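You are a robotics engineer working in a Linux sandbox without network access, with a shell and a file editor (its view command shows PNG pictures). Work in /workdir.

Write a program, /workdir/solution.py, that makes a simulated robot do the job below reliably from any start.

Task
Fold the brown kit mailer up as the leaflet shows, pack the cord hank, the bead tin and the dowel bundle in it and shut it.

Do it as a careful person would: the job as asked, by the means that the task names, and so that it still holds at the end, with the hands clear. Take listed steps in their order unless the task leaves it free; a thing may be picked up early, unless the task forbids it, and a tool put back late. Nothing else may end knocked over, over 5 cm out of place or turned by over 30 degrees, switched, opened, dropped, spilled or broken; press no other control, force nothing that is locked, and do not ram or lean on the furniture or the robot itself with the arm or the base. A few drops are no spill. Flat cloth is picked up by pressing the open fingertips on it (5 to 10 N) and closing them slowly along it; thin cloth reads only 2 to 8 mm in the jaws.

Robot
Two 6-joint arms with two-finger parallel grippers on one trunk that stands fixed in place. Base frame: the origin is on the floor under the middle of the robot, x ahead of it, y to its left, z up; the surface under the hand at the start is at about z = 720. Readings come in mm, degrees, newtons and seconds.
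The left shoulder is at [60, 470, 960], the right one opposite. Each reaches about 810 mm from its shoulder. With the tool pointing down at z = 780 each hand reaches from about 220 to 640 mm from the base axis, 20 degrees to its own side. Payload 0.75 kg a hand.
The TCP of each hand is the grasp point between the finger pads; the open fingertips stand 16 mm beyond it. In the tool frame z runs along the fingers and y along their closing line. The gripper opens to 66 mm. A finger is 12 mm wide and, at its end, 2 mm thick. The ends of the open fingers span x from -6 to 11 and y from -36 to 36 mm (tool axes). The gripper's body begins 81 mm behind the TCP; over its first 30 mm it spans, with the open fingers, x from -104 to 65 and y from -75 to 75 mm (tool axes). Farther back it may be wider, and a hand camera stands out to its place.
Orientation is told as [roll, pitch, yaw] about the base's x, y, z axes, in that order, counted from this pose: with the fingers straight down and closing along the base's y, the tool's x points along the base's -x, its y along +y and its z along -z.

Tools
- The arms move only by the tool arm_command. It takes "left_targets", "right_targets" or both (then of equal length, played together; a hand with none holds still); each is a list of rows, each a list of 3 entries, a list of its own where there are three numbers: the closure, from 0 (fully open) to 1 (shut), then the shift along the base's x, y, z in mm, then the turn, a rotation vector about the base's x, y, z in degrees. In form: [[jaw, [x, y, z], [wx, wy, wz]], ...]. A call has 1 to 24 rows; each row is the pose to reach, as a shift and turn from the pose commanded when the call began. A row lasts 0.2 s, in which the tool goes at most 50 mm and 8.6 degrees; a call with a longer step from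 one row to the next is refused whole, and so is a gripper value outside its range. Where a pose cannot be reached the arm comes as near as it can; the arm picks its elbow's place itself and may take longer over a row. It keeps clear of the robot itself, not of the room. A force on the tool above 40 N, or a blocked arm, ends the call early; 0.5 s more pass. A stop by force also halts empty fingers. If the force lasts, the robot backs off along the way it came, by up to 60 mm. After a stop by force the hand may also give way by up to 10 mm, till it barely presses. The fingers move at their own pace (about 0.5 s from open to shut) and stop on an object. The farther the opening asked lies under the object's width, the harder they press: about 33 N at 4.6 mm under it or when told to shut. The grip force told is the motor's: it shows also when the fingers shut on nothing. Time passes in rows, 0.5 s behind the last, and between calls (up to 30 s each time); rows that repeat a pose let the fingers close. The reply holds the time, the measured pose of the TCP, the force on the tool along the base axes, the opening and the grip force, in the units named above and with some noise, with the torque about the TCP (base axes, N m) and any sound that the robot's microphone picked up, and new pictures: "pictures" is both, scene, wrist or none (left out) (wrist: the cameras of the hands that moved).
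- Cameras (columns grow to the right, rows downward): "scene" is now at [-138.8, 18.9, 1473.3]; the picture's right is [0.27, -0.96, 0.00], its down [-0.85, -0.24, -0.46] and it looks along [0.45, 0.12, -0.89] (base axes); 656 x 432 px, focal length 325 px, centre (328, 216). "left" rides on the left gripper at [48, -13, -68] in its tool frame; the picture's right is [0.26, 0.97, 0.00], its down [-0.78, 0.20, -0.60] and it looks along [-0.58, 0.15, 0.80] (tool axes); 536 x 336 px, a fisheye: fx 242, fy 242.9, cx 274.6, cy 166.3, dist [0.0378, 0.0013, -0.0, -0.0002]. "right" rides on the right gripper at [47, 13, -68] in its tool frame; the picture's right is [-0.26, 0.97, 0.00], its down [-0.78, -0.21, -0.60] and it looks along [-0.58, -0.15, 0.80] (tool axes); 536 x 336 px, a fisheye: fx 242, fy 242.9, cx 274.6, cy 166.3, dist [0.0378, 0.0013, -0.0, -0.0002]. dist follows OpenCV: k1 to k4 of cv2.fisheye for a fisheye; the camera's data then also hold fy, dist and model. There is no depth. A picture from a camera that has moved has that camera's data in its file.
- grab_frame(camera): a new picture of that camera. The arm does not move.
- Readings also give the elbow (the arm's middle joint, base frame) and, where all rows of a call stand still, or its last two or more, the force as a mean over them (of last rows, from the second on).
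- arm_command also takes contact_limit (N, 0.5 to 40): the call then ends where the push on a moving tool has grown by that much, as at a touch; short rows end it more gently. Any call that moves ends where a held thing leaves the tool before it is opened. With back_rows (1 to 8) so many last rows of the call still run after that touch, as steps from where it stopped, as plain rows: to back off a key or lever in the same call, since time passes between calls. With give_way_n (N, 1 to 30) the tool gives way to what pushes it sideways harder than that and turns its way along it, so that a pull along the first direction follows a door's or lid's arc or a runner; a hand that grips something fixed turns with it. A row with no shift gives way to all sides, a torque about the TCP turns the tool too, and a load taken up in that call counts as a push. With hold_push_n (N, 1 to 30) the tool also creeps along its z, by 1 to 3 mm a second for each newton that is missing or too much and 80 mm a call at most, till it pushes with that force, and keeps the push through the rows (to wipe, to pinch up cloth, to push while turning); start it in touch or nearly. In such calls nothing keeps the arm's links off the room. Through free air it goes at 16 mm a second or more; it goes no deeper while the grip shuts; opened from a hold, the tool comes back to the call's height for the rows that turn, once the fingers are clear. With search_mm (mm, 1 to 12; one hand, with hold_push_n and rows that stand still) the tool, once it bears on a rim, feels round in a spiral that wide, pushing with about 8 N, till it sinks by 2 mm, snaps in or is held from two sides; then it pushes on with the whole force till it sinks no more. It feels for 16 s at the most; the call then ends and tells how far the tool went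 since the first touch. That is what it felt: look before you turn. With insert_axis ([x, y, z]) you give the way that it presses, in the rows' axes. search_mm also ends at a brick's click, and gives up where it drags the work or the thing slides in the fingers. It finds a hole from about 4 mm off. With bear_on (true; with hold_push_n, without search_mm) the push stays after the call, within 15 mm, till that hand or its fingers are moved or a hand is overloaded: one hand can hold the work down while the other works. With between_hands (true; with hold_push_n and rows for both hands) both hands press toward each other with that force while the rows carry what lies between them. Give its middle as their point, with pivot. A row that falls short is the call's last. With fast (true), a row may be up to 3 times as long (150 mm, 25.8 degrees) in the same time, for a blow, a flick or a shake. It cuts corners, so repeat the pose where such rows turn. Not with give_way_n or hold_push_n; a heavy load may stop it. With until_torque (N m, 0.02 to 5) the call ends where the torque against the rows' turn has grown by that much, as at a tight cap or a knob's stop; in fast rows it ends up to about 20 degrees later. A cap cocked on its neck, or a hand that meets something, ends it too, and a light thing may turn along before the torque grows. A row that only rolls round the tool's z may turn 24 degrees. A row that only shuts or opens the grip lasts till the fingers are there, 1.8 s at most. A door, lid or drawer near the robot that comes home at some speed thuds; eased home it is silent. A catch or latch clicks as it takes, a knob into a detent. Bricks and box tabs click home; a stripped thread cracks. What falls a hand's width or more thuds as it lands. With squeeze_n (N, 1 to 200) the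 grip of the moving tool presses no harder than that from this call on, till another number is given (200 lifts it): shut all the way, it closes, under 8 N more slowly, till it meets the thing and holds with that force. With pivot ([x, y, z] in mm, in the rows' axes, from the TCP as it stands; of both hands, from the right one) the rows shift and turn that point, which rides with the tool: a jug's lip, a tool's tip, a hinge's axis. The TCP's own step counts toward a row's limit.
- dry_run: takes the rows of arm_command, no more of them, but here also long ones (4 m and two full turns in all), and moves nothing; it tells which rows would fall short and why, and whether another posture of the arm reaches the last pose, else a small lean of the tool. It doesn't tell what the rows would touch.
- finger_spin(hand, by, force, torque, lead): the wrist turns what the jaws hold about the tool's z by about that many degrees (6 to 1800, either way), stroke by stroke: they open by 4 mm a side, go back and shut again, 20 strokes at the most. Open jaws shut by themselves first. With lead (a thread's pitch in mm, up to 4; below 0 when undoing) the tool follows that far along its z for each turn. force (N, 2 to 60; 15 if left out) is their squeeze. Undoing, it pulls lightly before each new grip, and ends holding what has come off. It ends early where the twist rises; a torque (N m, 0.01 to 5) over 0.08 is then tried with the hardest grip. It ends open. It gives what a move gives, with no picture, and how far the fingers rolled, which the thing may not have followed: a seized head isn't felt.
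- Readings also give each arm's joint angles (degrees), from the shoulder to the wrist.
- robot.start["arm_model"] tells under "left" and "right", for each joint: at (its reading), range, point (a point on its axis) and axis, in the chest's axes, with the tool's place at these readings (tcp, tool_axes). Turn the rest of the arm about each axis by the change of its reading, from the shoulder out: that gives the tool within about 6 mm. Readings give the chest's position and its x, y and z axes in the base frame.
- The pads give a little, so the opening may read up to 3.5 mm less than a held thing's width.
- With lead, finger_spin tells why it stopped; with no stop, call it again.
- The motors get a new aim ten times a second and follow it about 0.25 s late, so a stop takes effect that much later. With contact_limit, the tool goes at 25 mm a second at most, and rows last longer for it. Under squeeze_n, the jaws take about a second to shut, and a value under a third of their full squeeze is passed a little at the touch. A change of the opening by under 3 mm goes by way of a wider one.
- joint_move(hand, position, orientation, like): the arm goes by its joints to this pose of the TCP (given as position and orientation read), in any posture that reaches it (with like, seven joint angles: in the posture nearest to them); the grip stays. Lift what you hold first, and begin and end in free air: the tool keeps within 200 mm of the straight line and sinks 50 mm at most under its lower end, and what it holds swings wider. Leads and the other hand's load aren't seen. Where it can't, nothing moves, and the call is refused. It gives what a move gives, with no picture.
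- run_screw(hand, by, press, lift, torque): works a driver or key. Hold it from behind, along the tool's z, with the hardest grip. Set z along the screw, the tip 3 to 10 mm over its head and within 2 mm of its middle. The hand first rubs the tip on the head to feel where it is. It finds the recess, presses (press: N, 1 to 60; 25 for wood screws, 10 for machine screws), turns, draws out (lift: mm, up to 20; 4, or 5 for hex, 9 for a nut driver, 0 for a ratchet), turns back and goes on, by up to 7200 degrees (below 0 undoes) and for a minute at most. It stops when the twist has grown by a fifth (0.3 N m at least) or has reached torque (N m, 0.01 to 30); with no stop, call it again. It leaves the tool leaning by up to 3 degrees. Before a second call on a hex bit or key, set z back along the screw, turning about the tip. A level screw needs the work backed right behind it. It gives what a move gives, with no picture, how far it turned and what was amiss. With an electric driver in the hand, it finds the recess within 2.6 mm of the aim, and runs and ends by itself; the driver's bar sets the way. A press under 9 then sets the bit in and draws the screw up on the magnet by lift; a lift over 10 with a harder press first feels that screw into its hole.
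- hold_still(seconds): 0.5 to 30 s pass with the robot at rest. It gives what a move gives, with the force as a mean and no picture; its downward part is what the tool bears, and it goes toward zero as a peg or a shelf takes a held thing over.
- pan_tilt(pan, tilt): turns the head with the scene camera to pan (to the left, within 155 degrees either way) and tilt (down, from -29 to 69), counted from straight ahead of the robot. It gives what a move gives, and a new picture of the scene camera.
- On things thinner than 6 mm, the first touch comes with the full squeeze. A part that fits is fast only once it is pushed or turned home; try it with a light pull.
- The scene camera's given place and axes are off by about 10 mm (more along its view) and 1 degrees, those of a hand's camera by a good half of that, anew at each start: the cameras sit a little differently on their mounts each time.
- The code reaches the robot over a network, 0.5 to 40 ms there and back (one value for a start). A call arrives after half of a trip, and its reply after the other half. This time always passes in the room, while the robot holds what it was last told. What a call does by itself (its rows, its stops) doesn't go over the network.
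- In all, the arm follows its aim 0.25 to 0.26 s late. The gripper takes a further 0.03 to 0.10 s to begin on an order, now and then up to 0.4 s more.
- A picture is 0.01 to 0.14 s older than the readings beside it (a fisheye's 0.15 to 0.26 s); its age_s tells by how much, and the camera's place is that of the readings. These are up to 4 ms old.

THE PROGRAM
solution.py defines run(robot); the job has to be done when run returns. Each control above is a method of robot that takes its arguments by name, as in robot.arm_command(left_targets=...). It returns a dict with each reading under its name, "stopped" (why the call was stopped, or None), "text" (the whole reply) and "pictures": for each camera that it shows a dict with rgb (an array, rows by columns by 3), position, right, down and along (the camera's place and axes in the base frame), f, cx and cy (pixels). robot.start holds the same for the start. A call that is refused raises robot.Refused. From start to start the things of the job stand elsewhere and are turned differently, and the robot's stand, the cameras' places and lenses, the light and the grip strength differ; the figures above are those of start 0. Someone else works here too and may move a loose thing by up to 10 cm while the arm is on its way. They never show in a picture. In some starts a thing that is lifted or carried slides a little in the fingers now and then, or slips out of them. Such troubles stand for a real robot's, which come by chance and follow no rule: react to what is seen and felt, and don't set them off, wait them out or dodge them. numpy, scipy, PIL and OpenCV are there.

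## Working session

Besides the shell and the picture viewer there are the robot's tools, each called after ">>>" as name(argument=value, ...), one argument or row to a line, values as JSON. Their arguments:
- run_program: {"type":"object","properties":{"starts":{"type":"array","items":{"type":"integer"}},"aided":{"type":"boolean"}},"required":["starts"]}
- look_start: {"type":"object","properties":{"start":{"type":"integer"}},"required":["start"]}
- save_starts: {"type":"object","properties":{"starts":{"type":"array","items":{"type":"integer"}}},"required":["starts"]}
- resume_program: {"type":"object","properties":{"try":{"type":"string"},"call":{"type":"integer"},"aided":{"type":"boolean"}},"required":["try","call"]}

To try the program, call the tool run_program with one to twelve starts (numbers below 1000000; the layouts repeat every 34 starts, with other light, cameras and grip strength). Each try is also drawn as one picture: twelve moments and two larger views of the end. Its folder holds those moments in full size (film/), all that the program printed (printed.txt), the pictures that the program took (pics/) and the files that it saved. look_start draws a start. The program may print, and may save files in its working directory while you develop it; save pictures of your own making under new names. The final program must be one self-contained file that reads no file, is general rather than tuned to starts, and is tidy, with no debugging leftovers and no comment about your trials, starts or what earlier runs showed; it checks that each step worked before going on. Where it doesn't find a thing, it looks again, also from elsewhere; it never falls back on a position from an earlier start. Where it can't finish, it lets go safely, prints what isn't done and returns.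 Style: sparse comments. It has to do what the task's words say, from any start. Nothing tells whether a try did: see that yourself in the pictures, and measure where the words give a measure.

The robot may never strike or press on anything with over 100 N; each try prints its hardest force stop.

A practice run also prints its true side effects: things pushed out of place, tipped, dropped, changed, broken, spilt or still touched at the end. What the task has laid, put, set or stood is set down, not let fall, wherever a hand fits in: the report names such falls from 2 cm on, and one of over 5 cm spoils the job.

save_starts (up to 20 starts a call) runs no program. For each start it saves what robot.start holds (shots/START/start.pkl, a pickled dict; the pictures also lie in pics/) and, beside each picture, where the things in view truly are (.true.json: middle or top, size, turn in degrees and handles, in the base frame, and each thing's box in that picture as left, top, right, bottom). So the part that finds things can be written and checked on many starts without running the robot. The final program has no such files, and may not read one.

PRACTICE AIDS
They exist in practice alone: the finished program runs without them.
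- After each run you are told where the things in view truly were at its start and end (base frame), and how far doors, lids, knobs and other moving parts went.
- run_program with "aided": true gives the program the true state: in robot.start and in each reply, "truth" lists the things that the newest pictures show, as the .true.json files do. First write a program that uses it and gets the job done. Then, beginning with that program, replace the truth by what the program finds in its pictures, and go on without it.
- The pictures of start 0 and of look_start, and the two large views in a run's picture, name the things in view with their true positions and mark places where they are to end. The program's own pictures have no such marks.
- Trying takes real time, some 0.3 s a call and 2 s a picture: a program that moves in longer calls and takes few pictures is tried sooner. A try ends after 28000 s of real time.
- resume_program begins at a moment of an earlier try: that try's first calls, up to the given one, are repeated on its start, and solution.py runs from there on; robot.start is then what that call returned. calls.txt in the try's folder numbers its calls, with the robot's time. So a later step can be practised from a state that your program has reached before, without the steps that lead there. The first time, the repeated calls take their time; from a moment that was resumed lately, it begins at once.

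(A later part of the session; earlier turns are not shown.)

```bash
cd /workdir; cat src/f_pack.py src/g_job.py src/b_view.py
```

```text
# ---------------------------------------------------------------- packing

GRIP_HEIGHT = 11.
# Where a thing goes in the box, its turn there, and how the hand tilts to get by the lid and the walls.
SLOTS_IN_BOX = {'bead tin': ((23, -45), (0, 180), rx(-12)), 'cord hank': ((23, 23), (90, -90), ry(-28)),
                'dowel bundle': ((-17, 0), (90, -90), ry(-4))}


def footprint(name, place, rim=0.):
    half = np.array(SIZES[name][:2]) / 2 + rim
    points = np.unique(block((0, -half[0], half[0], -half[1], half[1]), (0, -half[0], half[0], -half[1], half[1]), 8), axis=0)
    return place(points[np.hypot(*points[:, :2].T) < half[0] + 1] if name == 'bead tin' else points)


def grip_on(centre, R, jaw=0., back=0.):
    return Way(centre + (6 - back) * R[:, 2], R, jaw)


class Packer(Folder):
    def grips(self, hand, name, tilts):
        """Ways to take a thing, the best first: (worth, tilt along it, its turn, tool axes)."""
        arm, place, found = self.hands[hand], self.places[name], []
        centre, jaw, obstacles = place(0, 0, GRIP_HEIGHT), min(66, SIZES[name][1] + 24), self.obstacles(hand)
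        near = [footprint(n, p) + 14 * UP for n, p in self.places.items() if n != name]
        near = cKDTree(np.vstack(near + [np.zeros((1, 3))]))
        for yaw in range(0, 360, 20) if name == 'bead tin' else (place.yaw, place.yaw + 180):
            for along in tilts:
                for across in (0, 8, -8, 16, -16):
                    R = rz(yaw) @ rx(across) @ ry(along) @ DOWN
                    ways = [grip_on(centre + abs(sin(across)) * jaw / 3 * UP, R, jaw, back) for back in (0, 45, 100)]
                    margin = min(arm.margin(w.p, w.R) for w in ways)
                    if margin > 2:
                        room = min(self.room(ways, obstacles, -20), 3 * near.query(hand_points(ways[0]))[0].min() - 9)
                        found.append((min(margin, 9) + min(room, 14) - .7 * abs(across), along, yaw, ways[0]))
                        break
        return sorted(found, key=lambda g: -g[0])

    def take(self, hand, name, plan):
        """plan gives the grip and what goes with it. It is made anew where the thing is not as last seen."""
        for _ in range(4):
            was, (way, rest) = self.places[name], plan()
            hover = shifted(way, -100 * way.R[:, 2], 66)
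            self.locate(name, self.views({hand: hover}))
            now = self.places[name]
            twist = 0 if name == 'bead tin' else wrap(now.yaw - was.yaw, 180)
            if np.linalg.norm(now.origin - was.origin) < 14 and abs(twist) < 12:
                break
        else:
            raise Trouble('the %s does not stay in its place' % name)
        way = Way(now.origin + rz(twist) @ (way.p - was.origin), rz(twist) @ way.R, way.jaw)
        self.hands.reach(hand, shifted(way, -32 * way.R[:, 2]))
        self.hands.go(hand, way, step=14, free=True)
        self.hands.go(hand, way._replace(jaw=0), rest=4, squeeze_n=20)
        self.check_grip(hand, name)
        self.hands.carrying = name
        self.hands.go(hand, shifted(way, 42 * UP, 0), step=20)
        return rest

    def check_grip(self, hand, name):
        if not -9 < self.hands[hand].gap - SIZES[name][1] < 6:
            raise Trouble('the %s is not in the fingers' % name)

    def put(self, hand, name, way, above):
        self.travel({hand: shifted(way, above)})
        self.hands.reach(hand, shifted(way, above * .8))
        self.check_grip(hand, name)
        self.hands.go(hand, way, step=16, free=True)
        self.check_grip(hand, name)
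        self.hands.carrying = None
        jaw = self.hands[hand].gap + 8
        self.hands.go(hand, way._replace(jaw=jaw), rest=2)
        self.hands.go(hand, shifted(way, above, jaw), step=25)

    def hand_for(self, name):
        return 'left' if self.places[name].y > 0 else 'right'

    def pack(self, name):
        hand = self.hand_for(name)
        arm, obstacles, (at, yaws, tilt) = self.hands[hand], self.obstacles(hand), SLOTS_IN_BOX[name]
        width, height = SIZES[name][1:]
        centre = self.box(*at, CARD + GRIP_HEIGHT + 1 + np.hypot(*tilt[:2, 2]) * (width - height / 2) / 2)
        ends = []
        for along in range(-32, 33, 4):
            for yaw in yaws:
                R = tilt @ rz(yaw) @ ry(along) @ DOWN
                way = grip_on(centre, self.box.R @ R, width + 7)
                above = self.box.R @ vec(80 * R[0, 2] / R[2, 2] - 6, 0, 80)
                ways = [shifted(way, above * f) for f in (0, .3, .6, 1)]
                margin = min(arm.margin(w.p, w.R) for w in ways)
                if margin > 3:
                    clear = obstacles.query(np.vstack([hand_points(w) for w in ways]).reshape(-1, 3)[
                        np.vstack([hand_points(w) for w in ways])[:, 2] > TABLE + 25], distance_upper_bound=30)[0].min()
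                    ends.append((min(margin, 9) + 2 * min(clear, 9) - .1 * abs(along), along, way._replace(jaw=0), above))

        def plan():
            options = [(worth + value - .02 * np.abs(arm.joints(*grip[:2]) - arm.joints(*way[:2])).max(), grip, (way, above))
                       for worth, along, _, grip in self.grips(hand, name, {end[1] for end in ends})
                       for value, same, way, above in ends if same == along]
            if not options:
                raise Trouble('the %s is out of reach' % name)
            return max(options, key=lambda option: option[0])[1:]

        self.put(hand, name, *self.take(hand, name, plan))
        self.places[name] = Frame(*centre[:2], self.box.yaw + yaws[0])

    def park(self, name, busy):
        """Sets a thing down where the work does not need the table. busy: points that have to stay free."""
        hand = self.hand_for(name)
        arm = self.hands[hand]

        def plan():
            place = self.places[name]
            clutter = self.clutter[cKDTree(footprint(name, place, 22)).query(self.clutter)[0] > 8]
            others = [footprint(n, p, 10) for n, p in self.places.items() if n != name]
            free = cKDTree(np.vstack([busy, clutter] + others))
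            spots = []
            for x in np.arange(270, 570, 10.):
                for y in np.arange(170, 430, 10.) * SIDE[hand]:
                    for yaw in (0, 45, 90, 135) if name != 'bead tin' else (0,):
                        points = footprint(name, Frame(x, y, yaw))
                        room = min(free.query(points)[0].min(), self.far + 8 - points[:, 0].max(), points[:, 0].min() - 245)
                        stretch = np.linalg.norm((shoulder(hand) - (x, y, 0))[:2])
                        spots.append((min(room, 16) - .01 * np.hypot(x - place.x, y - place.y) - .1 * max(0, stretch - 530), x, y, yaw))
            grips = self.grips(hand, name, range(-32, 33, 8))
            for _, along, grip_yaw, grip in sorted(grips, key=lambda g: .1 * abs(g[1]) - g[0])[:12]:
                for _, x, y, yaw in sorted(spots, reverse=True)[:6]:
                    turns = [yaw, yaw + 180] if name != 'bead tin' else [grip_yaw + t for t in (0, 30, -30, 60, -60)]
                    for to in sorted(turns, key=lambda t: abs(wrap(t - grip_yaw))):
                        swing = rz(to - grip_yaw)
                        way = Way(vec(x, y, TABLE + .5) + swing @ (grip.p - place.origin), swing @ grip.R, 0)
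                        if min(arm.margin(way.p + z * UP, way.R) for z in (0, 45)) > 4:
                            return grip, (way, Frame(x, y, yaw))
            raise Trouble('the %s cannot be moved out of the way' % name)

        way, place = self.take(hand, name, plan)
        self.put(hand, name, way, 42 * UP)
        self.places[name] = place


# ---------------------------------------------------------------- the job

class Job(Packer):
    def ensure(self, what, done, act, *panels, tries=4):
        """Does a step, and again, till the pictures show it done."""
        for _ in range(tries):
            if done():
                return
            try:
                act()
            except (Trouble, self.robot.Refused) as trouble:
                print('%s: %s' % (what, trouble))
                self.withdraw()
            self.observe(*panels)
        if not done():
            raise Trouble('could not ' + what)

    def within(self, low, high, *panels):
        return lambda: all(low <= self.angles[name] <= high for name in panels)

    def slide_to(self, goal):
        self.ensure('slide the mailer into place', lambda: (np.abs(self.box.values() - goal.values()) < (12, 14, 5)).all(),
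                    lambda: self.drag(goal))

    def set_up(self):
        for last in (False, False, True):
            try:
                views = self.calibrate()
                break
            except Trouble:
                if last:
                    raise
        self.survey(views)
        y = np.clip(self.box.y, -20, 20)
        self.stands = Frame(np.clip(self.box.x, 318, 345), y, 0), Frame(402, y, 0)

    def clear_table(self):
        first, second = self.stands
        blank = np.vstack([card_points(Frame(0, 0, 0), {}) - TABLE * UP]) * (1, 1, 0)
        busy = [Frame(*(self.box.values() * (1 - f) + first.values() * f))(blank[::3]) for f in np.linspace(0, 1, 6)]
        busy += [second(block((0, -150, 70, -240, 240), (0, -150, 70, -240, 240))), first(block((0, 140, 205, -175, 0), (0, 140, 205, -175, 0)))]
        busy = np.vstack(busy)
        tree = cKDTree(busy)
        for name in sorted(SIZES, key=lambda name: -SIZES[name][0]):
            def clear():
                place = self.places[name]
                stretch = np.linalg.norm((place.origin - shoulder(self.hand_for(name)))[:2])
                return tree.query(footprint(name, place))[0].min() > 7 and stretch < 575
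            self.handle(name, 'move the %s out of the way' % name, clear, lambda: self.park(name, busy))

    def handle(self, name, what, done, act):
        for _ in range(6):
            if done():
                return
            try:
                act()
            except (Trouble, self.robot.Refused) as trouble:
                print('%s: %s' % (what, trouble))
                self.withdraw()
                self.observe()
                self.locate(name, [])
        if not done():
            raise Trouble('could not ' + what)

    def raise_walls(self):
        self.slide_to(self.stands[0])
        self.ensure('raise the back wall', self.within(77, 100, 'back'), self.raise_back, 'back', 'right wing')
        self.slide_to(self.stands[1])
        self.ensure('raise the front wall', self.within(78, 100, 'front'), self.raise_front, 'front', 'right front ear')

    def turn_in_ears(self):
        for hand in ('right', 'left'):
            ears = {wall: '%s %s ear' % (hand, wall) for wall in ('back', 'front')}
            self.ensure('turn in the %s ears' % hand, self.within(74, 100, *ears.values()),
                        lambda: self.turn_ears(hand, [wall for wall, ear in ears.items() if self.angles[ear] < 74]), *ears.values())

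    def roll_sides(self):
        for hand in ('right', 'left'):
            parts = [hand + ' ' + part for part in ('outer', 'top', 'inner')]
            self.slide_to(self.stands[1])
            self.ensure('roll the %s wall' % hand, self.within(75, 105, *parts), lambda: self.roll_side(hand), *parts, tries=5)

    def packed(self, name):
        return (np.abs(self.box.local(self.places[name].origin)[:2]) < (48, 78)).all()

    def pack_things(self):
        for name in SLOTS_IN_BOX:
            self.handle(name, 'pack the ' + name, lambda: self.packed(name), lambda: (self.pack(name), self.observe()))

    def fold_flaps(self):
        for hand in SIDE:
            wing, tops = hand + ' wing', [157, 154, 151, 148]

            def fold():
                self.grip_front(OTHER[hand])
                if self.angles['tuck'] < 55 and self.angles[wing] < 45:
                    self.fold_tuck(hand)
                if self.angles[wing] < 88:
                    self.fold_wing(hand, tops.pop())
                self.leave_front(OTHER[hand])

            self.ensure('fold the %s and the tuck flap' % wing, lambda: self.angles[wing] >= 88 and self.angles['tuck'] >= 55,
                        fold, 'tuck', wing)

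    def shut_lid(self):
        self.ensure('shut the lid', self.within(85, 97, 'lid'), lambda: self.shut('left' if self.box.yaw < 6 else 'right'), 'lid', 'tuck')

    STEPS = [('find the mailer and the things', set_up), ('clear the table', clear_table),
             ('raise the front and back walls', raise_walls), ('turn in the ears', turn_in_ears),
             ('roll the side walls', roll_sides), ('pack the things', pack_things),
             ('fold the wings and the tuck flap', fold_flaps), ('shut the lid', shut_lid)]


def run(robot):
    job = Job(robot)
    for i, (_, step) in enumerate(Job.STEPS):
        try:
            step(job)
        except (Trouble, robot.Refused) as trouble:
            job.withdraw()
            print('Stopped: %s. Not done: %s.' % (trouble, '; '.join(what for what, _ in Job.STEPS[i:])))
            return
    print('The mailer is folded, packed and shut.')


# ---------------------------------------------------------------- pictures

def sample(image, px):
    px = np.asarray(px, np.float32)
    return cv2.remap(image, px[..., 0], px[..., 1], cv2.INTER_LINEAR, borderMode=cv2.BORDER_REPLICATE)


class View:
    def __init__(self, picture, arm=None):
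        self.data, self.arm = picture, arm
        self.rgb = cv2.GaussianBlur(np.asarray(picture['rgb'], np.float32), (0, 0), .6)
        self.red = np.ascontiguousarray(self.rgb[..., 0])
        self.brown = self.rgb @ np.float32([1, -.75, -.25])
        self.p, self.R = camera_pose(picture)
        if arm:
            self.seat, self.gap = arm.seat, arm.gap
            R = self.R @ arm.seat[1].T
            self.q = inverse(arm.name, self.p - R @ arm.seat[0], R)
            self.replaced()

    def replaced(self):
        self.p, self.R = self.placed(self.arm.offset, self.arm.mount)
        return self

    def seated(self, mount):
        return self.seat[0] + mount[3:], turn(mount[:3]) @ self.seat[1]

    def placed(self, offset, mount):
        p, R = forward(self.arm.name, self.q + offset)
        seat_p, seat_R = self.seated(mount)
        return p + R @ seat_p, R @ seat_R

    def project(self, points, pose=None):
        p, R = pose or (self.p, self.R)
        X, c = (points - p) @ R, self.data
        if 'dist' in c:
            r = np.maximum(np.hypot(X[..., 0], X[..., 1]), 1e-9)
            t, k = np.arctan2(r, X[..., 2]), c['dist']
            t2 = t * t
            scale = t * (1 + t2 * (k[0] + t2 * (k[1] + t2 * (k[2] + t2 * k[3])))) / r
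        else:
            scale = 1 / np.maximum(X[..., 2], 1e-6)
        return np.stack([c['f'] * scale * X[..., 0] + c['cx'], c.get('fy', c['f']) * scale * X[..., 1] + c['cy']], -1)

    def inside(self, px, border=4):
        h, w = self.red.shape
        ok = (px[..., 0] > border) & (px[..., 0] < w - 1 - border) & (px[..., 1] > border) & (px[..., 1] < h - 1 - border)
        if 'dist' in self.data:
            ok &= np.hypot(px[..., 0] - self.data['cx'], px[..., 1] - self.data['cy']) < 262
        return ok

    def plan(self, xs, ys, z):
        """The picture laid flat on a level plane, and where it shows that plane."""
        X, Y = np.meshgrid(xs, ys, indexing='ij')
        px = self.project(np.stack([X, Y, np.full_like(X, z)], -1))
        return sample(self.rgb, px), self.inside(px)

    def across(self, points, along, outward, pose=None):
        """Pixels of edge points and their outward normals in the picture."""
        px = self.project(points, pose)
        t = self.project(points + .5 * along, pose) - px
        n = unit(np.stack([t[:, 1], -t[:, 0]], 1) + 1e-12)
        return px, n * np.sign(((self.project(points + .5 * outward, pose) - px) * n).sum(1))[:, None]


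def steps(image, px, n, reach):
    """How much the picture falls outward, every half pixel within reach."""
    s = np.arange(-reach - 1, reach + 1.01, .5)
    line = sample(image, px[:, None] + s[None, :, None] * n[:, None])
    return s[2:-2], line[:, :-4] - line[:, 4:], line[:, :-4]


def peaks(s, score):
    k, i = np.clip(score.argmax(1), 1, len(s) - 2), np.arange(len(score))
    a, b, c = score[i, k - 1], score[i, k], score[i, k + 1]
    return s[k] + .5 * np.clip(.5 * (a - c) / np.minimum(a - 2 * b + c, -1e-6), -1, 1), (i, k)


def card_map(rgb, seen):
    """1 on card, -1 on the table, 0 where it is neither."""
    tint = (rgb @ np.float32([1, -.75, -.25])) / (rgb.mean(-1) + 12)
    bright = rgb[..., 0] > .4 * np.percentile(rgb[..., 0][seen & (tint > .05)], 75) if (seen & (tint > .05)).any() else seen
    return np.float32(((tint > .05) & (tint < .5) & bright) * 1. - ((tint < -.03) & (rgb[..., 1] > .95 * rgb[..., 2]))) * seen
```

```bash
cd /workdir; cat src/c_blank.py dev/harness.py mk.py dev/lg.py
```

```text
# ---------------------------------------------------------------- the flat blank
# Box frame: origin under the base's middle, x toward the lid, y to the left.

RIM = [(269, 0), (269, 58), (266, 69), (259, 76), (250, 79), (217.5, 79), (217.5, 83.5), (211, 83.5), (192, 132),
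       (159, 132), (135, 116), (122, 105), (116, 94), None, (109, 92), (108, 114), (93, 139), (61, 139), None,
       (55, 141), (55, 151), (51, 151), (48, 213), (40, 213), None, (15, 213), (0, 213), (-15, 213), None, (-40, 213),
       (-48, 213), (-51, 151), (-55, 151), (-55, 141), None, (-61, 139), (-93, 139), (-108, 114), (-109, 92),
       (-111, 88), (-111, 20)]
SLOTS = [(39, 85), (17, 85), (17, 89), (39, 89), None, (-17, 85), (-39, 85), (-39, 89), (-17, 89)]
OUTLINE = np.array([p for p in RIM if p] + [(p[0], -p[1]) for p in RIM[::-1] if p], float)


def rim_points(line, spacing=5.):
    points, normals = [], []
    for a, b in zip(line, line[1:]):
        if a and b and np.hypot(b[0] - a[0], b[1] - a[1]) > 6:
            a, b = vec(*a), vec(*b)
            t, n = unit(b - a), max(1, int(np.linalg.norm(b - a) / spacing))
            for f in (np.arange(n) + .5) / n:
                p = a + 1.5 * t + (b - a - 3 * t) * f
                points += [(p[0], p[1], CARD), (p[0], -p[1], CARD)]
                normals += [(t[1], -t[0], 0), (t[1], t[0], 0)]
    return np.array(points), np.array(normals)


BLANK = rim_points(RIM + [None] + SLOTS)


class Frame:
    def __init__(self, x, y, yaw):
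        self.x, self.y, self.yaw = x, y, yaw
        self.origin, self.R = vec(x, y, TABLE), rz(yaw)

    def __call__(self, *p):
        return self.origin + np.asarray(p[0] if len(p) == 1 else p, float) @ self.R.T

    def local(self, p):
        return (p - self.origin) @ self.R

    def values(self):
        return vec(self.x, self.y, self.yaw)


def search_blank(view, near, reach, yaws, scales=(1.,), cell=4.):
    """The place where the blank's shape best covers what looks like card."""
    span = int(300 / cell)
    grid = np.arange(-span - int(reach / cell), span + int(reach / cell) + 1) * cell
    seen = card_map(*view.plan(near[0] + grid, near[1] + grid, TABLE + CARD))
    best = (-np.inf,)
    for yaw in yaws:
        for scale in scales:
            shape = np.zeros((2 * span + 1,) * 2, np.uint8)
            corners = (OUTLINE @ rz(yaw)[:2, :2].T * scale / cell + span)[:, ::-1]
            cv2.fillPoly(shape, [np.int32(corners * 16)], 1, shift=4)
            band = cv2.dilate(shape, np.ones((13, 13))) - cv2.erode(shape, np.ones((13, 13)))
            weight = np.float32(band * (2. * shape - 1) + .25 * shape)
            score = cv2.matchTemplate(seen, weight, cv2.TM_CCORR) / np.abs(weight).sum()
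            i, j = np.unravel_index(score.argmax(), score.shape)
            if score[i, j] > best[0]:
                best = score[i, j], Frame(near[0] + grid[i + span], near[1] + grid[j + span], yaw), scale
    return best


def blank_edges(view, frame, pose, reach):
    """Points of the blank's rim, the pixels where they are found and the normals there."""
    points, out = frame(BLANK[0]), BLANK[1] @ frame.R.T
    points[:, 2] -= CARD / 2 * (((pose[0] - points) * out).sum(1) > 0)
    px, n = view.across(points, np.cross(out, UP), out, pose)
    s, tint, _ = steps(view.brown, px, n, reach)
    _, fall, level = steps(view.red, px, n, reach)
    off, at = peaks(s, tint if reach > 3 else np.where(tint > 2, fall, 0))
    ok = view.inside(px) & (tint[at] > 5) & (level[at] - fall[at] > .3 * level[at])
    return frame.local(points[ok]), (px + off[:, None] * n)[ok], n[ok]


def edge_misses(view, frame, pose, edges):
    return ((view.project(frame(edges[0]), pose) - edges[1]) * edges[2]).sum(1)


def fit_camera(view, frame, pose, reaches=(18, 12, 8, 5, 3, 3)):
    """Moves the camera till the blank fits its picture; gives the pose and the edges that fit."""
    def moved(x):
        return pose[0] + x[3:], turn(x[:3]) @ pose[1]
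    x = np.zeros(6)
    for reach in reaches:
        edges = blank_edges(view, frame, moved(x), reach)
        x = least_squares(lambda x: np.r_[edge_misses(view, frame, moved(x), edges) * 6 / reach, x[:3] / 4, x[3:] / 15],
                          x, loss='cauchy', max_nfev=12).x
    good = np.abs(edge_misses(view, frame, moved(x), edges)) < 1.2
    return moved(x), tuple(e[good] for e in edges), good.mean() if len(good) else 0.


def match_blank(view, frame):
    """Where a hand's camera stands in the box frame, or None."""
    _, found, scale = search_blank(view, frame.origin, 88, frame.yaw + np.arange(-12, 13, 3), (.9, .95, 1, 1.05, 1.1))
    back = frame.R @ found.R.T
    guess = frame.origin + back @ (view.p - found.origin) / scale, back @ view.R
    fits = [fit_camera(view, frame, pose) for pose in (guess, (view.p, view.R))]
    (p, R), edges, share = max(fits, key=lambda f: len(f[1][0]))
    return (frame.local(p), frame.R.T @ R) if len(edges[0]) > 70 and share > .65 else None


# ---------------------------------------------------------------- calibration

def finger_edges(gap):
    """Outline of the fingertips in the tool frame: points, directions, outward directions."""
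    lines = [((7.3, -.4, 15.6), (-.2, -.4, 15.6), (0, 0, 1), 5), ((-1.9, -.2, 13.6), (-13.4, 2.7, -20), (-1, 0, 0), 10),
             ((8.7, 1.8, 13.6), (14.3, 10.2, -10), (1, 0, 0), 10)]
    rows = []
    for s in (1, -1):
        for a, b, out, count in lines:
            a, b = (vec(p[0], s * (gap / 2 + p[1]), p[2]) for p in (a, b))
            rows += [(a + (b - a) * f, unit(b - a), out) for f in np.linspace(0, 1, count)]
    return tuple(np.array(column, float) for column in zip(*rows))


def match_fingers(views):
    """The fingertips' edges in pictures taken with the same opening."""
    view = views[0]
    image = np.mean([np.log(v.rgb.mean(-1) + 8) for v in views], 0)
    points, along, out = finger_edges(view.gap)
    p, R = view.seat
    px, n = view.across(points, along, out, view.seat)
    grid = np.arange(-15, 15.1, 1.25)
    shifts = np.stack(np.meshgrid(grid, grid, grid), -1).reshape(-1, 3)
    px = view.project(points[None] - shifts[:, None], view.seat)
    x = shifts[np.minimum(sample(image, px + 2.5 * n) - sample(image, px - 2.5 * n), .7).sum(1).argmax()]
    for reach in (5, 3, 3):
        px, n = view.across(points, along, out, (p + x, R))
        s, fall, _ = steps(np.exp(image), px, n, reach)
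        off, at = peaks(s, -fall)
        ok = fall[at] < -8
        edges = points[ok], (px + off[:, None] * n)[ok], n[ok]
        x = least_squares(lambda x: ((view.project(edges[0], (p + x, R)) - edges[1]) * edges[2]).sum(1), x, loss='cauchy').x
    return view, edges, x


def solve_calibration(hands, frame, matches, fingers):
    """Joint offsets, camera mounts and the blank's place, from all pictures at once."""
    spread = np.r_[np.tile(np.r_[1.5, 1, 1, 3, 2, 3, [.7] * 3, [6] * 3], 2), 30, 30, 5]
    start = np.r_[np.zeros(24), frame.values()]
    part = {'left': slice(0, 12), 'right': slice(12, 24)}
    marks = np.array([(x, y, z) for x in (-40, 40) for y in (-40, 40) for z in (0, 120)], float)

    def misses(x):
        box, out = Frame(*x[24:]), []
        for view, (p, R) in matches:
            mine = x[part[view.arm.name]]
            told_p, told_R = view.placed(mine[:6], mine[6:])
            out.append((box.local(told_p + marks @ told_R.T) - p - marks @ R.T).ravel())
        return np.array(out)

    def residual(x):
        out = [misses(x).ravel() / 1.7, (x - start) / spread]
        for view, edges, _ in fingers:
            pose = view.seated(x[part[view.arm.name]][6:])
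            out.append(((view.project(edges[0], pose) - edges[1]) * edges[2]).sum(1) / 1.5)
        return np.concatenate(out)

    x = start.copy()
    for view, _, shift in fingers:
        x[part[view.arm.name]][9:] = shift
    x = least_squares(residual, x, x_scale=spread, loss='soft_l1').x
    for h in SIDE:
        hands[h].offset, hands[h].mount = x[part[h]][:6], x[part[h]][6:]
    return Frame(*x[24:]), np.sqrt((misses(x) ** 2).mean(1))


import pickle, base64, zlib, traceback, sys, time
np.set_printoptions(precision=1, suppress=True, linewidth=200)
def note(*a):
    with open('out.txt', 'a') as f: f.write(' '.join(map(str, a)) + '\n')
def panel_name(n):
    n = n.replace('brown kit mailer', '').strip()
    return n.replace('outer wall', 'outer').replace('wall top', 'top').replace('inner wall', 'inner').replace(' wall', '').replace(' flap', '').replace('lid wing', 'wing')
def short(n):
    return {'front':'F','back':'B','lid':'Lid','tuck':'Tk'}.get(n) or n.replace('left ','l').replace('right ','r').replace('front ear','FE').replace('back ear','BE').replace('outer','O').replace('top','T').replace('inner','I').replace('wing','W')
def print(*a):
    note('PRINT', *a)
class Spy:
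    def __init__(s, robot):
        s._r, s.start, s.Refused, s.n, s.log, s.truth, s.J, s.clock = robot, robot.start, robot.Refused, 0, [], {}, None, 0
        s.see(robot.start)
    def see(s, r):
        for t in r.get('truth') or []: s.truth[t['name']] = dict(t, call=s.n)
    def __getattr__(s, k):
        def call(**kw):
            r = getattr(s._r, k)(**kw); s.n += 1; s.see(r); s.clock = r.get('clock', s.clock)
            f, where = sys._getframe(1), []
            while f:
                if f.f_code.co_name not in ('send','move','go','call','run','<lambda>','<module>','<listcomp>','ensure','handle','wait','look','dev_run') and f.f_code.co_filename == sys._getframe(0).f_code.co_filename: where.append('%s:%d' % (f.f_code.co_name, f.f_lineno))
                f = f.f_back
            J, tips = s.J, {}
            if J and J.box and 'left_position' in r:
                for h in SIDE:
                    a = J.hands[h]; tips[h] = (J.box.local(a.pose(inverse(h, *read_pose(r, h)))[0]), J.box.local(a.pose(a.aim)[0]), np.array(r.get(h + '_mean force', r[h + '_contact_force'])) @ J.box.R, r[h + '_finger_gap'], h + '_targets' in kw)
            ex = [l for l in r['text'].split('\n') if not l.startswith(('left_','right_','chest','head','clock','right joints','left joints','stops so far','taken','picture'))]
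            s.log.append(dict(n=s.n, k=k, where=where, tips=tips, ex=ex, truth={t['name']: t for t in r.get('truth') or []}, clock=s.clock, box=J.box.values() if J and J.box else None))
            if ex and any(ex): note('   !!', s.n, where[:3], ex)
            return r
        return call
def pack_view(v):
    d = {k: x for k, x in v.__dict__.items() if k not in ('rgb', 'red', 'brown', 'arm', 'data') and not k.startswith('_')}
    d['arm'] = dict(v.arm.__dict__) if v.arm else None
    d['data'] = dict(v.data, rgb=cv2.imencode('.png', np.asarray(v.data['rgb'], np.uint8))[1])
    return d
class Dev(Job):
    shift, stage = np.zeros(3), 0
    def true_box(s):
        t = s.robot.truth.get('brown kit mailer')
        return None if t is None else vec(t['centre'][0], t['centre'][1], t['yaw'] + 90) + s.shift
    def true_angles(s, since=6):
        return {panel_name(n): t['now'] for n, t in s.robot.truth.items() if 'now' in t and 'mailer' in n and t['call'] >= s.robot.n - since}
    def true_place(s, name):
        t = s.robot.truth.get(name)
        return None if t is None else vec(t['centre'][0], t['centre'][1], t['yaw']) + s.shift
    def record(s, kind, views, **more):
        pickle.dump(dict(views=[pack_view(v) for v in views], truth=s.robot.truth, n=s.robot.n, shift=s.shift, box=s.box.values(), angles=dict(s.angles),
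                         places={k: p.values() for k, p in s.places.items()}, hands={h: dict(s.hands[h].__dict__) for h in SIDE}, scene_pose=s.scene_pose, **more),
                    open('%s_%03d.pkl' % (kind, s.robot.n), 'wb'))
    def calibrate(s):
        views = Job.calibrate(s)
        s.shift = np.zeros(3)
        if s.true_box() is not None: s.shift = s.box.values() - s.true_box()
        note('calibrated', s.box.values(), 'shift', s.shift)
        return views
    def fit(s, views, changed):
        s.record('box', views, changed=changed)
        true = s.true_angles()
        if 'b' in SEEING:
            t0 = time.process_time(); box, angles = Job.fit(s, views, changed); t0 = time.process_time() - t0
            note('%3d seen' % s.robot.n, box.values(), 'err', box.values() - s.true_box() if s.robot.truth else '', '%.1fs' % t0,
                 ' '.join('%s=%.0f%s' % (short(k), a, '(%.0f)' % true[k] if k in true else '') for k, a in angles.items() if k in changed or abs(a - true.get(k, a)) > 4))
            return box, angles
        angles = dict(s.angles, **true)
        note('%3d true' % s.robot.n, s.true_box(), ' '.join('%s=%.0f' % (short(k), a) for k, a in angles.items() if k in changed or (k in true and abs(a - s.angles[k]) > 2)), 'unseen:', [short(k) for k in changed if k not in true])
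        return Frame(*s.true_box()), angles
    def observe(s, *changed, hands=SIDE):
        Job.observe(s, *changed, hands=hands)
        if len(hands) == 2: s.checkpoint()
    def survey(s, views):
        if 'i' in SEEING:
            s.record('survey0', views); Job.survey(s, views)
            for name in SIZES: note('   survey', name, s.places[name].values(), s.true_place(name))
            return
        for h in SIDE: views += s.views({h: Way(vec(340, 270 * SIDE[h], 980), attitude(SIDE[h], 0, 0, 0), 66)})
        views.append(s.look_down()); s.record('survey', views)
        for name in SIZES: s.places[name] = Frame(*s.true_place(name))
        s.clutter = np.array([(327, 500, TABLE)] + [(*(t['centre'][:2] + s.shift[:2]), TABLE) for n, t in s.robot.truth.items() if 'peg' in n])
        s.far = max(s.far, max(footprint(n, p)[:, 0].max() for n, p in s.places.items()))
    def locate(s, name, views):
        if 'i' in SEEING:
            s.record('thing', views, name=name); Job.locate(s, name, views)
            note('%3d locate' % s.robot.n, name, s.places[name].values(), s.true_place(name)); return
        views = views or [s.look_down()]
        s.record('thing', views, name=name); s.places[name] = Frame(*s.true_place(name)); note('%3d place' % s.robot.n, name, s.places[name].values())
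    def checkpoint(s):
        s.robot.saved[s.robot.n] = zlib.compress(pickle.dumps(freeze({k: v for k, v in s.__dict__.items() if k not in ('robot', 'hands')}) | {'arms': {h: s.hands[h].__dict__ for h in SIDE}, 'TRUTH': s.robot.truth}))
        pickle.dump(s.robot.saved, open('cps.pkl', 'wb'))
def freeze(o):
    if isinstance(o, Frame): return ('FRAME', o.values())
    if isinstance(o, dict): return {k: freeze(v) for k, v in o.items()}
    if isinstance(o, tuple): return tuple(freeze(v) for v in o)
    return o
def thaw(o):
    if isinstance(o, tuple) and len(o) == 2 and isinstance(o[0], str) and o[0] == 'FRAME': return Frame(*o[1])
    if isinstance(o, dict): return {k: thaw(v) for k, v in o.items()}
    if isinstance(o, tuple): return tuple(thaw(v) for v in o)
    return o
def run(robot):
    if RESUME: robot.start['pictures'] = {h: dict(position=[0,0,0], right=[1,0,0], down=[0,1,0], along=[0,0,1]) for h in SIDE}
    spy = Spy(robot); spy.saved = {}; J = spy.J = Dev(spy); t0 = time.time()
    if RESUME:
        spy.n = RESUME[0]; st = pickle.loads(zlib.decompress(base64.b64decode(RESUME[1])))
        for h in SIDE: J.hands[h].__dict__.update(st['arms'][h])
        spy.truth = dict(st.pop('TRUTH'), **spy.truth); del st['arms']; J.__dict__.update(thaw(st))
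    try:
        if 'main' in globals(): main(J)
        else:
            for J.stage in range(J.stage, min(LAST + 1, len(Job.STEPS))):
                note('== %s  call %d clock %.0f real %.0f' % (Job.STEPS[J.stage][0], spy.n, spy.clock, time.time() - t0))
                Job.STEPS[J.stage][1](J)
                if J.stage == 0: J.stage = 1; J.checkpoint()
            note('== END call %d clock %.0f real %.0f' % (spy.n, spy.clock, time.time() - t0))
    except Trouble as t: note('GAVE UP', t)
    except Exception: note(traceback.format_exc())
    pickle.dump(spy.log, open('log.pkl', 'wb'))
#!/usr/bin/env python3
"mk.py final | mk.py [see=bi] [last=7] [exp=x1] [from=063:120]"
import sys,glob,base64,pickle,py_compile
s=''.join(open(f).read() for f in sorted(glob.glob('/workdir/src/*.py')))
if sys.argv[1:]!=['final']:
    o=dict(a.split('=') for a in sys.argv[1:]); r=None
    if 'from' in o:
        run,call=o['from'].split(':'); d=glob.glob('/workdir/runs/%s*'%run)[0]; cps=pickle.load(open(d+'/cps.pkl','rb'))
        if int(call) not in cps: sys.exit('checkpoints: %s'%sorted(cps))
        r=int(call),base64.b64encode(cps[int(call)]).decode()
    s+=open('/workdir/dev/harness.py').read()+'RESUME=%r\nSEEING=%r\nLAST=%s\n'%(r,o.get('see',''),o.get('last',9))
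    if 'exp' in o: s+=open('/workdir/dev/%s.py'%o['exp']).read()
open('/workdir/solution.py','w').write(s); py_compile.compile('/workdir/solution.py',doraise=True)
#!/usr/bin/env python3
"lg.py run from to [angles regex]: call by call"
import sys,glob,pickle,re,numpy as np
np.set_printoptions(precision=1,suppress=True,linewidth=200)
src=open('/workdir/dev/harness.py').read(); exec(src[src.index('def panel_name'):src.index('def print')])
d=sorted(glob.glob('/workdir/runs/%s*'%sys.argv[1]))[-1]; a,b=int(sys.argv[2]),int(sys.argv[3]); pat=sys.argv[4] if len(sys.argv)>4 else '.'
for e in pickle.load(open(d+'/log.pkl','rb')):
    if not a<=e['n']<=b: continue
    s='%d %s'%(e['n'],'<'.join(w if i==0 or 1 else w for i,w in enumerate([w for w in e['where'] if not w.startswith(('reach','views','lift'))][:1])))
    for h,(p,aim,f,gap,moved) in e['tips'].items():
        if moved or e['k']=='hold_still': s+=' %s(%.0f %.0f %.1f)e(%.0f %.0f %.0f)f(%.0f %.0f %.0f)g%.0f'%(h[0].upper(),*p,*(p-aim),*f,gap)
    t=e['truth'].get('brown kit mailer')
    if t: s+=' box %d %d %d %d/%d'%(*t['centre'],t['yaw']+90,t['tilt'])
    for n,t in sorted(e['truth'].items()):
        k=short(panel_name(n)) if 'now' in t else ''.join(w[0] for w in n.split())
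        if 'now' in t and re.fullmatch(pat,k) and abs(t['now'])>.6: s+=' %s=%.0f'%(k,t['now'])
        elif 'now' not in t and pat!='.' and re.fullmatch(pat,k): s+=' %s=%s'%(k,(*map(int,t['centre']),int(t['yaw']),int(t['tilt'])))
    print(s,*[x for x in e['ex'] if x])
```

```bash
cd /workdir; for s in 15 30; do echo == $s; sed -E 's/ +/ /g' runs/064_start$s/out.txt | cut -c1-190; done; ls runs/064_start30 runs/064_start30/film
```

```text
== 15
== find the mailer and the things call 0 clock 0 real 0
calibrated [ 266.5 -133.8 -18. ] shift [ 3.5 -3.8 -0. ]
== clear the table call 14 clock 41 real 55
 15 place cord hank [ 407.5 168.2 -134. ]
 31 place bead tin [483.5 18.2 38. ]
== raise the front and back walls call 46 clock 86 real 99
 !! 50 ['drag:781', 'slide_to:1253', 'raise_walls:1297'] ['stopped in row 7 (right hand): the force on the tool passed its limit at 40 N (the readings are from after the stop); the commanded
PRINT slide the mailer into place: stopped in row 7 (right hand): the force on the tool passed its limit at 40 N (the readings are from after the stop); the commanded pose is now the measure
 54 true [ 277.5 -105.8 -13. ] unseen: []
 !! 58 ['drag:781', 'slide_to:1253', 'raise_walls:1297'] ['stopped in row 6 (right hand): the force on the tool passed its limit at 40 N (the readings are from after the stop); the commanded
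PRINT slide the mailer into place: stopped in row 6 (right hand): the force on the tool passed its limit at 40 N (the readings are from after the stop); the commanded pose is now the measure
 62 true [285.5 -88.8 -10. ] unseen: []
 70 true [319.5 -26.8 -0. ] unseen: []
PRINT raise the back wall: a flap slid off the right fingertip
 91 true [319.5 -25.8 -0. ] B=-0 rW=11 unseen: []
 !! 94 ['hold:681', 'raise_back:861', 'raise_walls:1298'] ["left hand out of reach, approached as far as the arm can: row 1 (row 1: the arm would meet the robot's body; short by 24.0 mm and 
PRINT raise the back wall: an arm fell short
100 true [319.5 -25.8 -0. ] B=-0 rW=11 unseen: []
 !! 102 ['travel:674', 'hold:680', 'raise_back:861'] ["left hand out of reach, approached as far as the arm can: row 14 (row 14: the arm would meet the robot's body; short by 11.0 mm and 7.0
PRINT raise the back wall: an arm fell short
108 true [319.5 -25.8 -0. ] B=-0 rW=11 unseen: []
 !! 110 ['travel:674', 'hold:680', 'raise_back:861'] ["left hand out of reach, approached as far as the arm can: row 14 (row 14: the arm would meet the robot's body; short by 10.0 mm and 6.0
PRINT raise the back wall: an arm fell short
116 true [319.5 -25.8 -0. ] B=-0 rW=11 unseen: []
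GAVE UP could not raise the back wall
== 30
== find the mailer and the things call 0 clock 0 real 0
calibrated [299.9 158.1 -32.5] shift [-0.1 2.1 0.5]
== clear the table call 16 clock 54 real 72
 17 place dowel bundle [ 478.9 -190.9 166.5]
== raise the front and back walls call 29 clock 75 real 93
 37 true [312.9 34.1 -3.5] unseen: []
 !! 41 ['drag:781', 'slide_to:1253', 'raise_walls:1297'] ['stopped in row 3 (left hand): the force on the tool passed its limit at 40 N (the readings are from after the stop); the commanded 
PRINT slide the mailer into place: stopped in row 3 (left hand): the force on the tool passed its limit at 40 N (the readings are from after the stop); the commanded pose is now the measured
 45 true [315.9 32.1 -3.5] unseen: []
PRINT raise the back wall: a flap slid off the right fingertip
 63 true [316.9 32.1 -3.5] B=-0 rW=3 unseen: []
 !! 98 ['raise_back:873', 'raise_walls:1298'] ["right hand out of reach, approached as far as the arm can: row 17 (row 17: the arm would meet the robot's body; short by 4.0 mm and 2.0 degree
PRINT raise the back wall: an arm fell short
103 true [316.9 32.1 -3.5] B=18 rW=33 unseen: []
 !! 107 ['hold:682', 'raise_back:861', 'raise_walls:1298'] ["left hand out of reach, approached as far as the arm can: row 3 (row 3: the arm would meet the robot's body; short by 5.0 mm and 
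PRINT raise the back wall: an arm fell short
 !! 108 ['withdraw:695', 'raise_walls:1298'] ["left hand out of reach, approached as far as the arm can: row 4 (row 4: the arm would meet the robot's body; short by 20.0 mm and 0.0 degrees)"
114 true [312.9 40.1 -3.5] B=19 rW=33 unseen: []
 !! 117 ['hold:681', 'raise_back:861', 'raise_walls:1298'] ["left hand out of reach, approached as far as the arm can: row 1 (row 1: the arm would meet the robot's body; short by 12.0 mm and
PRINT raise the back wall: an arm fell short
122 true [312.9 40.1 -3.5] B=19 rW=33 unseen: []
GAVE UP could not raise the back wall
runs/064_start30:
box_037.pkl
box_045.pkl
box_063.pkl
box_103.pkl
box_114.pkl
box_122.pkl
calls.txt
cps.pkl
film
film.png
log.pkl
out.txt
pics
printed.txt
solution.py
survey_016.pkl
thing_017.pkl

runs/064_start30/film:
00_0s.png
01_20s.png
02_45s.png
03_66s.png
04_87s.png
05_102s.png
06_115s.png
07_133s.png
08_158s.png
09_193s.png
10_222s.png
11_247s.png
```

```bash
cd /workdir; python3 dev/lg.py 064_start15 20 100 'rW|B' | cut -c1-200
```

```text
20 take:1144 L(38 332 3.1)e(-3 1 -2)f(-8 3 4)g66 box 263 -130 721 -18/0
21 take:1145 L(41 331 3.3)e(-0 0 -2)f(-2 0 2)g40 box 263 -130 721 -18/0
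22 take:1148 L(42 331 42.9)e(1 0 -4)f(1 -0 -7)g40 box 263 -130 721 -18/0
23 travel:674 L(17 417 47.1)e(2 -2 -0)f(9 -3 -6)g40 box 263 -130 721 -18/0
24 put:1157 L(15 420 39.7)e(0 1 1)f(-2 1 2)g40 box 263 -130 721 -18/0
25 put:1157 L(16 419 39.5)e(1 1 0)f(-7 2 1)g40 box 263 -130 721 -18/0
26 put:1157 L(15 419 39.8)e(-0 -0 1)f(-6 2 2)g40 box 263 -130 721 -18/0
27 put:1159 L(16 420 6.4)e(1 1 1)f(0 1 3)g40 box 263 -130 721 -18/0
28 put:1163 L(15 419 4.9)e(1 1 -1)f(-3 1 3)g48 box 263 -130 721 -18/0
29 put:1164 L(13 420 45.0)e(-1 1 -2)f(1 -0 -7)g48 box 263 -130 721 -18/0
30 travel:674 L(90 326 69.1)e(-51 97 -32)f(-9 3 1)g66 box 263 -130 721 -18/0
31 travel:674 L(140 230 99.4)e(0 1 -2)f(-13 6 1)g66 box 263 -130 721 -18/0
32 take:1143 L(154 217 33.7)e(0 1 -2)f(-11 5 3)g66 box 263 -130 721 -18/0
33 take:1143 L(153 217 29.3)e(-1 1 -7)f(16 -8 -6)g66 box 263 -130 721 -18/0
34 take:1143 L(154 216 34.4)e(-0 -0 -2)f(14 -8 -6)g66 box 263 -130 721 -18/0
35 take:1143 L(154 216 35.0)e(-0 -0 -1)f(13 -6 -6)g66 box 263 -130 721 -18/0
36 take:1144 L(161 211 12.5)e(1 0 7)f(-11 6 4)g66 box 263 -130 721 -18/0
37 take:1145 L(163 209 9.1)e(2 -2 4)f(-9 5 3)g43 box 263 -130 721 -18/0
38 take:1148 L(159 210 41.0)e(-2 -0 -6)f(9 -4 -6)g43 box 263 -130 721 -18/0
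39 travel:674 L(132 384 47.1)e(-1 2 -1)f(11 -2 -4)g43 box 263 -130 721 -18/0
40 put:1157 L(131 380 42.6)e(-2 -2 3)f(-2 0 3)g43 box 263 -130 721 -18/0
41 put:1157 L(133 381 41.6)e(1 -1 2)f(-8 1 3)g43 box 263 -130 721 -18/0
42 put:1157 L(135 382 40.0)e(3 0 1)f(-10 2 2)g43 box 263 -130 721 -18/0
43 put:1157 L(132 382 38.5)e(-0 0 -1)f(1 0 -1)g43 box 263 -130 721 -18/0
44 put:1159 L(135 381 8.2)e(2 -1 2)f(-9 1 7)g43 box 263 -130 721 -18/0
45 put:1163 L(136 382 6.5)e(3 -0 1)f(-3 0 4)g51 box 263 -130 721 -18/0
46 put:1164 L(132 383 43.8)e(-0 1 -4)f(10 -2 -6)g51 box 263 -130 721 -18/0
47 travel:674 L(-2 152 40.8)e(-2 2 -4)f(-3 2 3)g0 R(37 -124 44.9)e(2 1 -0)f(0 0 1)g0 box 263 -130 721 -18/0
48 drag:774 L(2 150 11.6)e(2 0 2)f(-7 5 3)g0 R(36 -123 9.3)e(1 2 -1)f(-2 -4 3)g0 box 263 -130 721 -18/0
49 drag:775 L(2 149 2.6)e(2 -1 -0)f(-3 4 14)g0 R(36 -123 3.5)e(1 2 1)f(-2 -4 15)g0 box 263 -130 722 -18/0
50 drag:781 L(-6 59 5.7)e(-8 -91 3)f(-5 6 3)g0 R(-34 -213 5.2)e(-70 -90 2)f(2 2 1)g0 box 274 -102 722 -13/0 stopped in row 7 (right hand): the force on the tool passed its limit at 40 N (the readings 
51 withdraw:695 L(4 167 72.9)e(2 -3 1)f(8 -6 -6)g0 box 274 -102 722 -13/0
52 withdraw:695 R(38 -145 74.7)e(3 -0 3)f(5 5 -7)g0 box 274 -102 722 -13/0
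53 travel:674 L(-73 140 181.1)e(2 -3 4)f(6 -6 -3)g66 R(-75 -145 182.0)e(0 -2 5)f(3 7 1)g66 box 274 -102 722 -13/0
54 look_down:703 box 274 -102 722 -13/0
55 travel:674 L(2 148 48.6)e(2 -2 4)f(-7 5 3)g0 R(87 -115 45.1)e(2 -3 0)f(-4 -5 3)g0 box 274 -102 722 -13/0
56 drag:774 L(-2 150 11.2)e(-2 -0 1)f(-5 4 4)g0 R(87 -113 10.3)e(2 -1 0)f(-5 -4 4)g0 box 274 -102 722 -13/0
57 drag:775 L(0 150 2.4)e(0 0 -1)f(-6 5 16)g0 R(88 -111 3.6)e(3 1 1)f(1 -1 11)g0 box 274 -102 722 -13/0
58 drag:781 L(-7 81 5.3)e(-8 -69 2)f(-5 5 4)g0 R(36 -193 4.8)e(-52 -82 2)f(3 2 -0)g0 box 282 -84 722 -10/0 stopped in row 6 (right hand): the force on the tool passed its limit at 40 N (the readings a
59 withdraw:695 L(3 170 72.5)e(3 -3 1)f(5 -6 -6)g0 box 282 -85 722 -10/0
60 withdraw:695 R(90 -135 74.4)e(3 -0 4)f(6 5 -6)g0 box 282 -85 722 -10/0
61 travel:674 L(-73 139 178.7)e(2 -4 2)f(6 -6 -2)g66 R(-72 -143 184.6)e(3 0 8)f(3 8 -2)g66 box 282 -85 722 -10/0
62 look_down:703 box 282 -85 722 -10/0
63 travel:674 L(1 149 49.2)e(1 -1 4)f(-5 5 3)g0 R(85 -115 44.2)e(0 -3 -1)f(-5 -5 4)g0 box 282 -85 722 -10/0
64 drag:774 L(0 149 11.5)e(0 -1 2)f(-4 3 4)g0 R(84 -112 9.4)e(-1 -0 -1)f(-4 -3 4)g0 box 282 -85 722 -10/0
65 drag:775 L(1 151 2.2)e(1 1 -1)f(-2 2 12)g0 R(84 -111 3.3)e(-1 1 0)f(-6 -5 18)g0 box 282 -85 722 -10/0
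66 drag:781 L(-2 151 2.4)e(-4 0 -1)f(4 -6 -1)g0 R(86 -119 3.0)e(2 -7 0)f(-9 -11 23)g0 box 316 -24 722 0/0
67 drag:781 L(-3 150 2.5)e(-4 -1 -0)f(3 -6 -2)g0 R(88 -119 3.2)e(4 -8 0)f(-7 -10 22)g0 box 316 -23 722 0/0
68 drag:791 L(0 156 32.7)e(0 1 0)f(5 -5 -7)g0 R(85 -117 28.5)e(-1 -2 -5)f(8 6 -8)g0 box 316 -23 722 0/0
69 travel:674 L(-74 142 176.6)e(1 -1 -0)f(5 -6 -3)g66 R(-77 -142 179.8)e(-2 1 3)f(6 6 -4)g66 box 316 -23 722 0/0
70 look_down:703 box 316 -23 722 0/0
71 travel:674 L(165 42 29.6)e(0 2 -2)f(-10 8 4)g0 R(173 -120 37.2)e(-3 -3 -8)f(-11 -8 2)g56 box 316 -23 722 0/0
72 hold:681 L(165 40 9.5)e(0 0 -1)f(-9 7 4)g0 box 316 -23 722 0/0
73 hold:682 L(165 40 1.8)e(-0 0 -1)f(-5 4 19)g0 box 316 -23 722 0/0
74 pry:804 R(176 -115 7.3)e(-0 1 -3)f(-10 -8 3)g56 box 316 -23 722 0/0
75 pry:804 R(174 -117 3.8)e(-2 -0 -6)f(14 9 -7)g56 box 316 -23 722 0/0
76 pry:804 R(175 -118 7.9)e(-1 -2 -2)f(6 6 -6)g56 box 316 -23 722 0/0
77 pry:804 R(178 -116 10.8)e(2 -0 1)f(5 3 -5)g56 box 316 -23 722 0/0
78 pry:807 R(180 -115 10.9)e(4 1 4)f(0 -0 0)g56 box 316 -23 722 0/0
79 pry:807 R(181 -114 10.8)e(5 2 7)f(0 1 3)g56 box 316 -23 722 0/0
80 pry:807 R(181 -113 8.8)e(5 3 8)f(-1 -1 3)g56 box 316 -23 722 0/0
81 pry:807 R(181 -113 5.9)e(5 3 8)f(-2 -2 4)g56 box 316 -23 722 0/0
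82 pry:807 R(180 -114 3.2)e(4 2 8)f(-8 -6 7)g56 box 316 -23 722 0/0
83 pry:807 R(180 -114 3.1)e(4 2 11)f(-11 -7 10)g56 box 316 -23 722 0/0
84 pry:811 R(184 -107 2.7)e(8 -13 9)f(-17 -17 14)g57 box 316 -23 722 0/0
85 pry:812 R(179 -105 3.5)e(3 2 1)f(18 4 -4)g57 box 316 -22 722 0/0
86 pry:824 R(178 -102 18.9)e(2 0 0)f(7 -6 -6)g57 box 316 -22 722 0/0 rW=18
87 pry:824 R(153 -65 33.9)e(-23 31 1)f(-3 -0 -5)g56 box 316 -22 722 0/0 rW=11
88 withdraw:695 L(164 70 58.2)e(-1 0 -7)f(11 -7 -7)g0 box 316 -22 722 0/0 rW=11
89 withdraw:695 R(153 -70 103.8)e(-1 0 -2)f(1 1 -6)g66 box 316 -22 722 0/0 rW=11
90 travel:674 L(-75 140 181.1)e(-0 -3 4)f(7 -6 -3)g66 R(-72 -141 184.8)e(3 2 8)f(7 6 -1)g66 box 316 -22 722 0/0
91 look_down:703 box 316 -22 722 0/0
92 travel:674 L(-38 52 147.4)e(-28 2 115)f(-4 6 3)g0 R(52 -109 142.6)e(-124 19 76)f(-7 -4 1)g60 box 316 -22 722 0/0 rW=11
93 travel:674 L(-4 57 31.3)e(6 7 -1)f(-2 5 4)g0 R(176 -130 63.8)e(-0 -1 -2)f(-9 -3 4)g60 box 316 -22 722 0/0 rW=11
94 hold:681 L(-4 57 31.3)e(6 7 21)f(-1 4 4)g0 box 316 -22 722 0/0 rW=11 left hand out of reach, approached as far as the arm can: row 1 (row 1: the arm would meet the robot's body; short by 24.0 mm an
95 withdraw:695 L(-14 85 96.9)e(-1 -3 4)f(3 -6 -7)g0 box 316 -22 722 0/0 rW=11
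96 withdraw:695 R(177 -168 119.0)e(-0 -1 -4)f(11 4 -5)g66 box 316 -22 722 0/0 rW=11
97 travel:674 L(-42 87 141.0)e(33 -56 -36)f(4 -7 -6)g66 R(92 -132 154.2)e(167 11 -23)f(10 4 -4)g66 box 316 -22 722 0/0 rW=11
98 travel:674 L(-67 112 171.8)e(8 -31 -5)f(4 -7 -5)g66 R(2 -127 175.4)e(77 16 -2)f(8 4 -3)g66 box 316 -22 722 0/0
99 travel:674 L(-77 138 182.9)e(-2 -5 6)f(3 -6 -3)g66 R(-75 -143 179.9)e(-0 0 3)f(8 5 -2)g66 box 316 -22 722 0/0
100 look_down:703 box 316 -22 722 0/0
```

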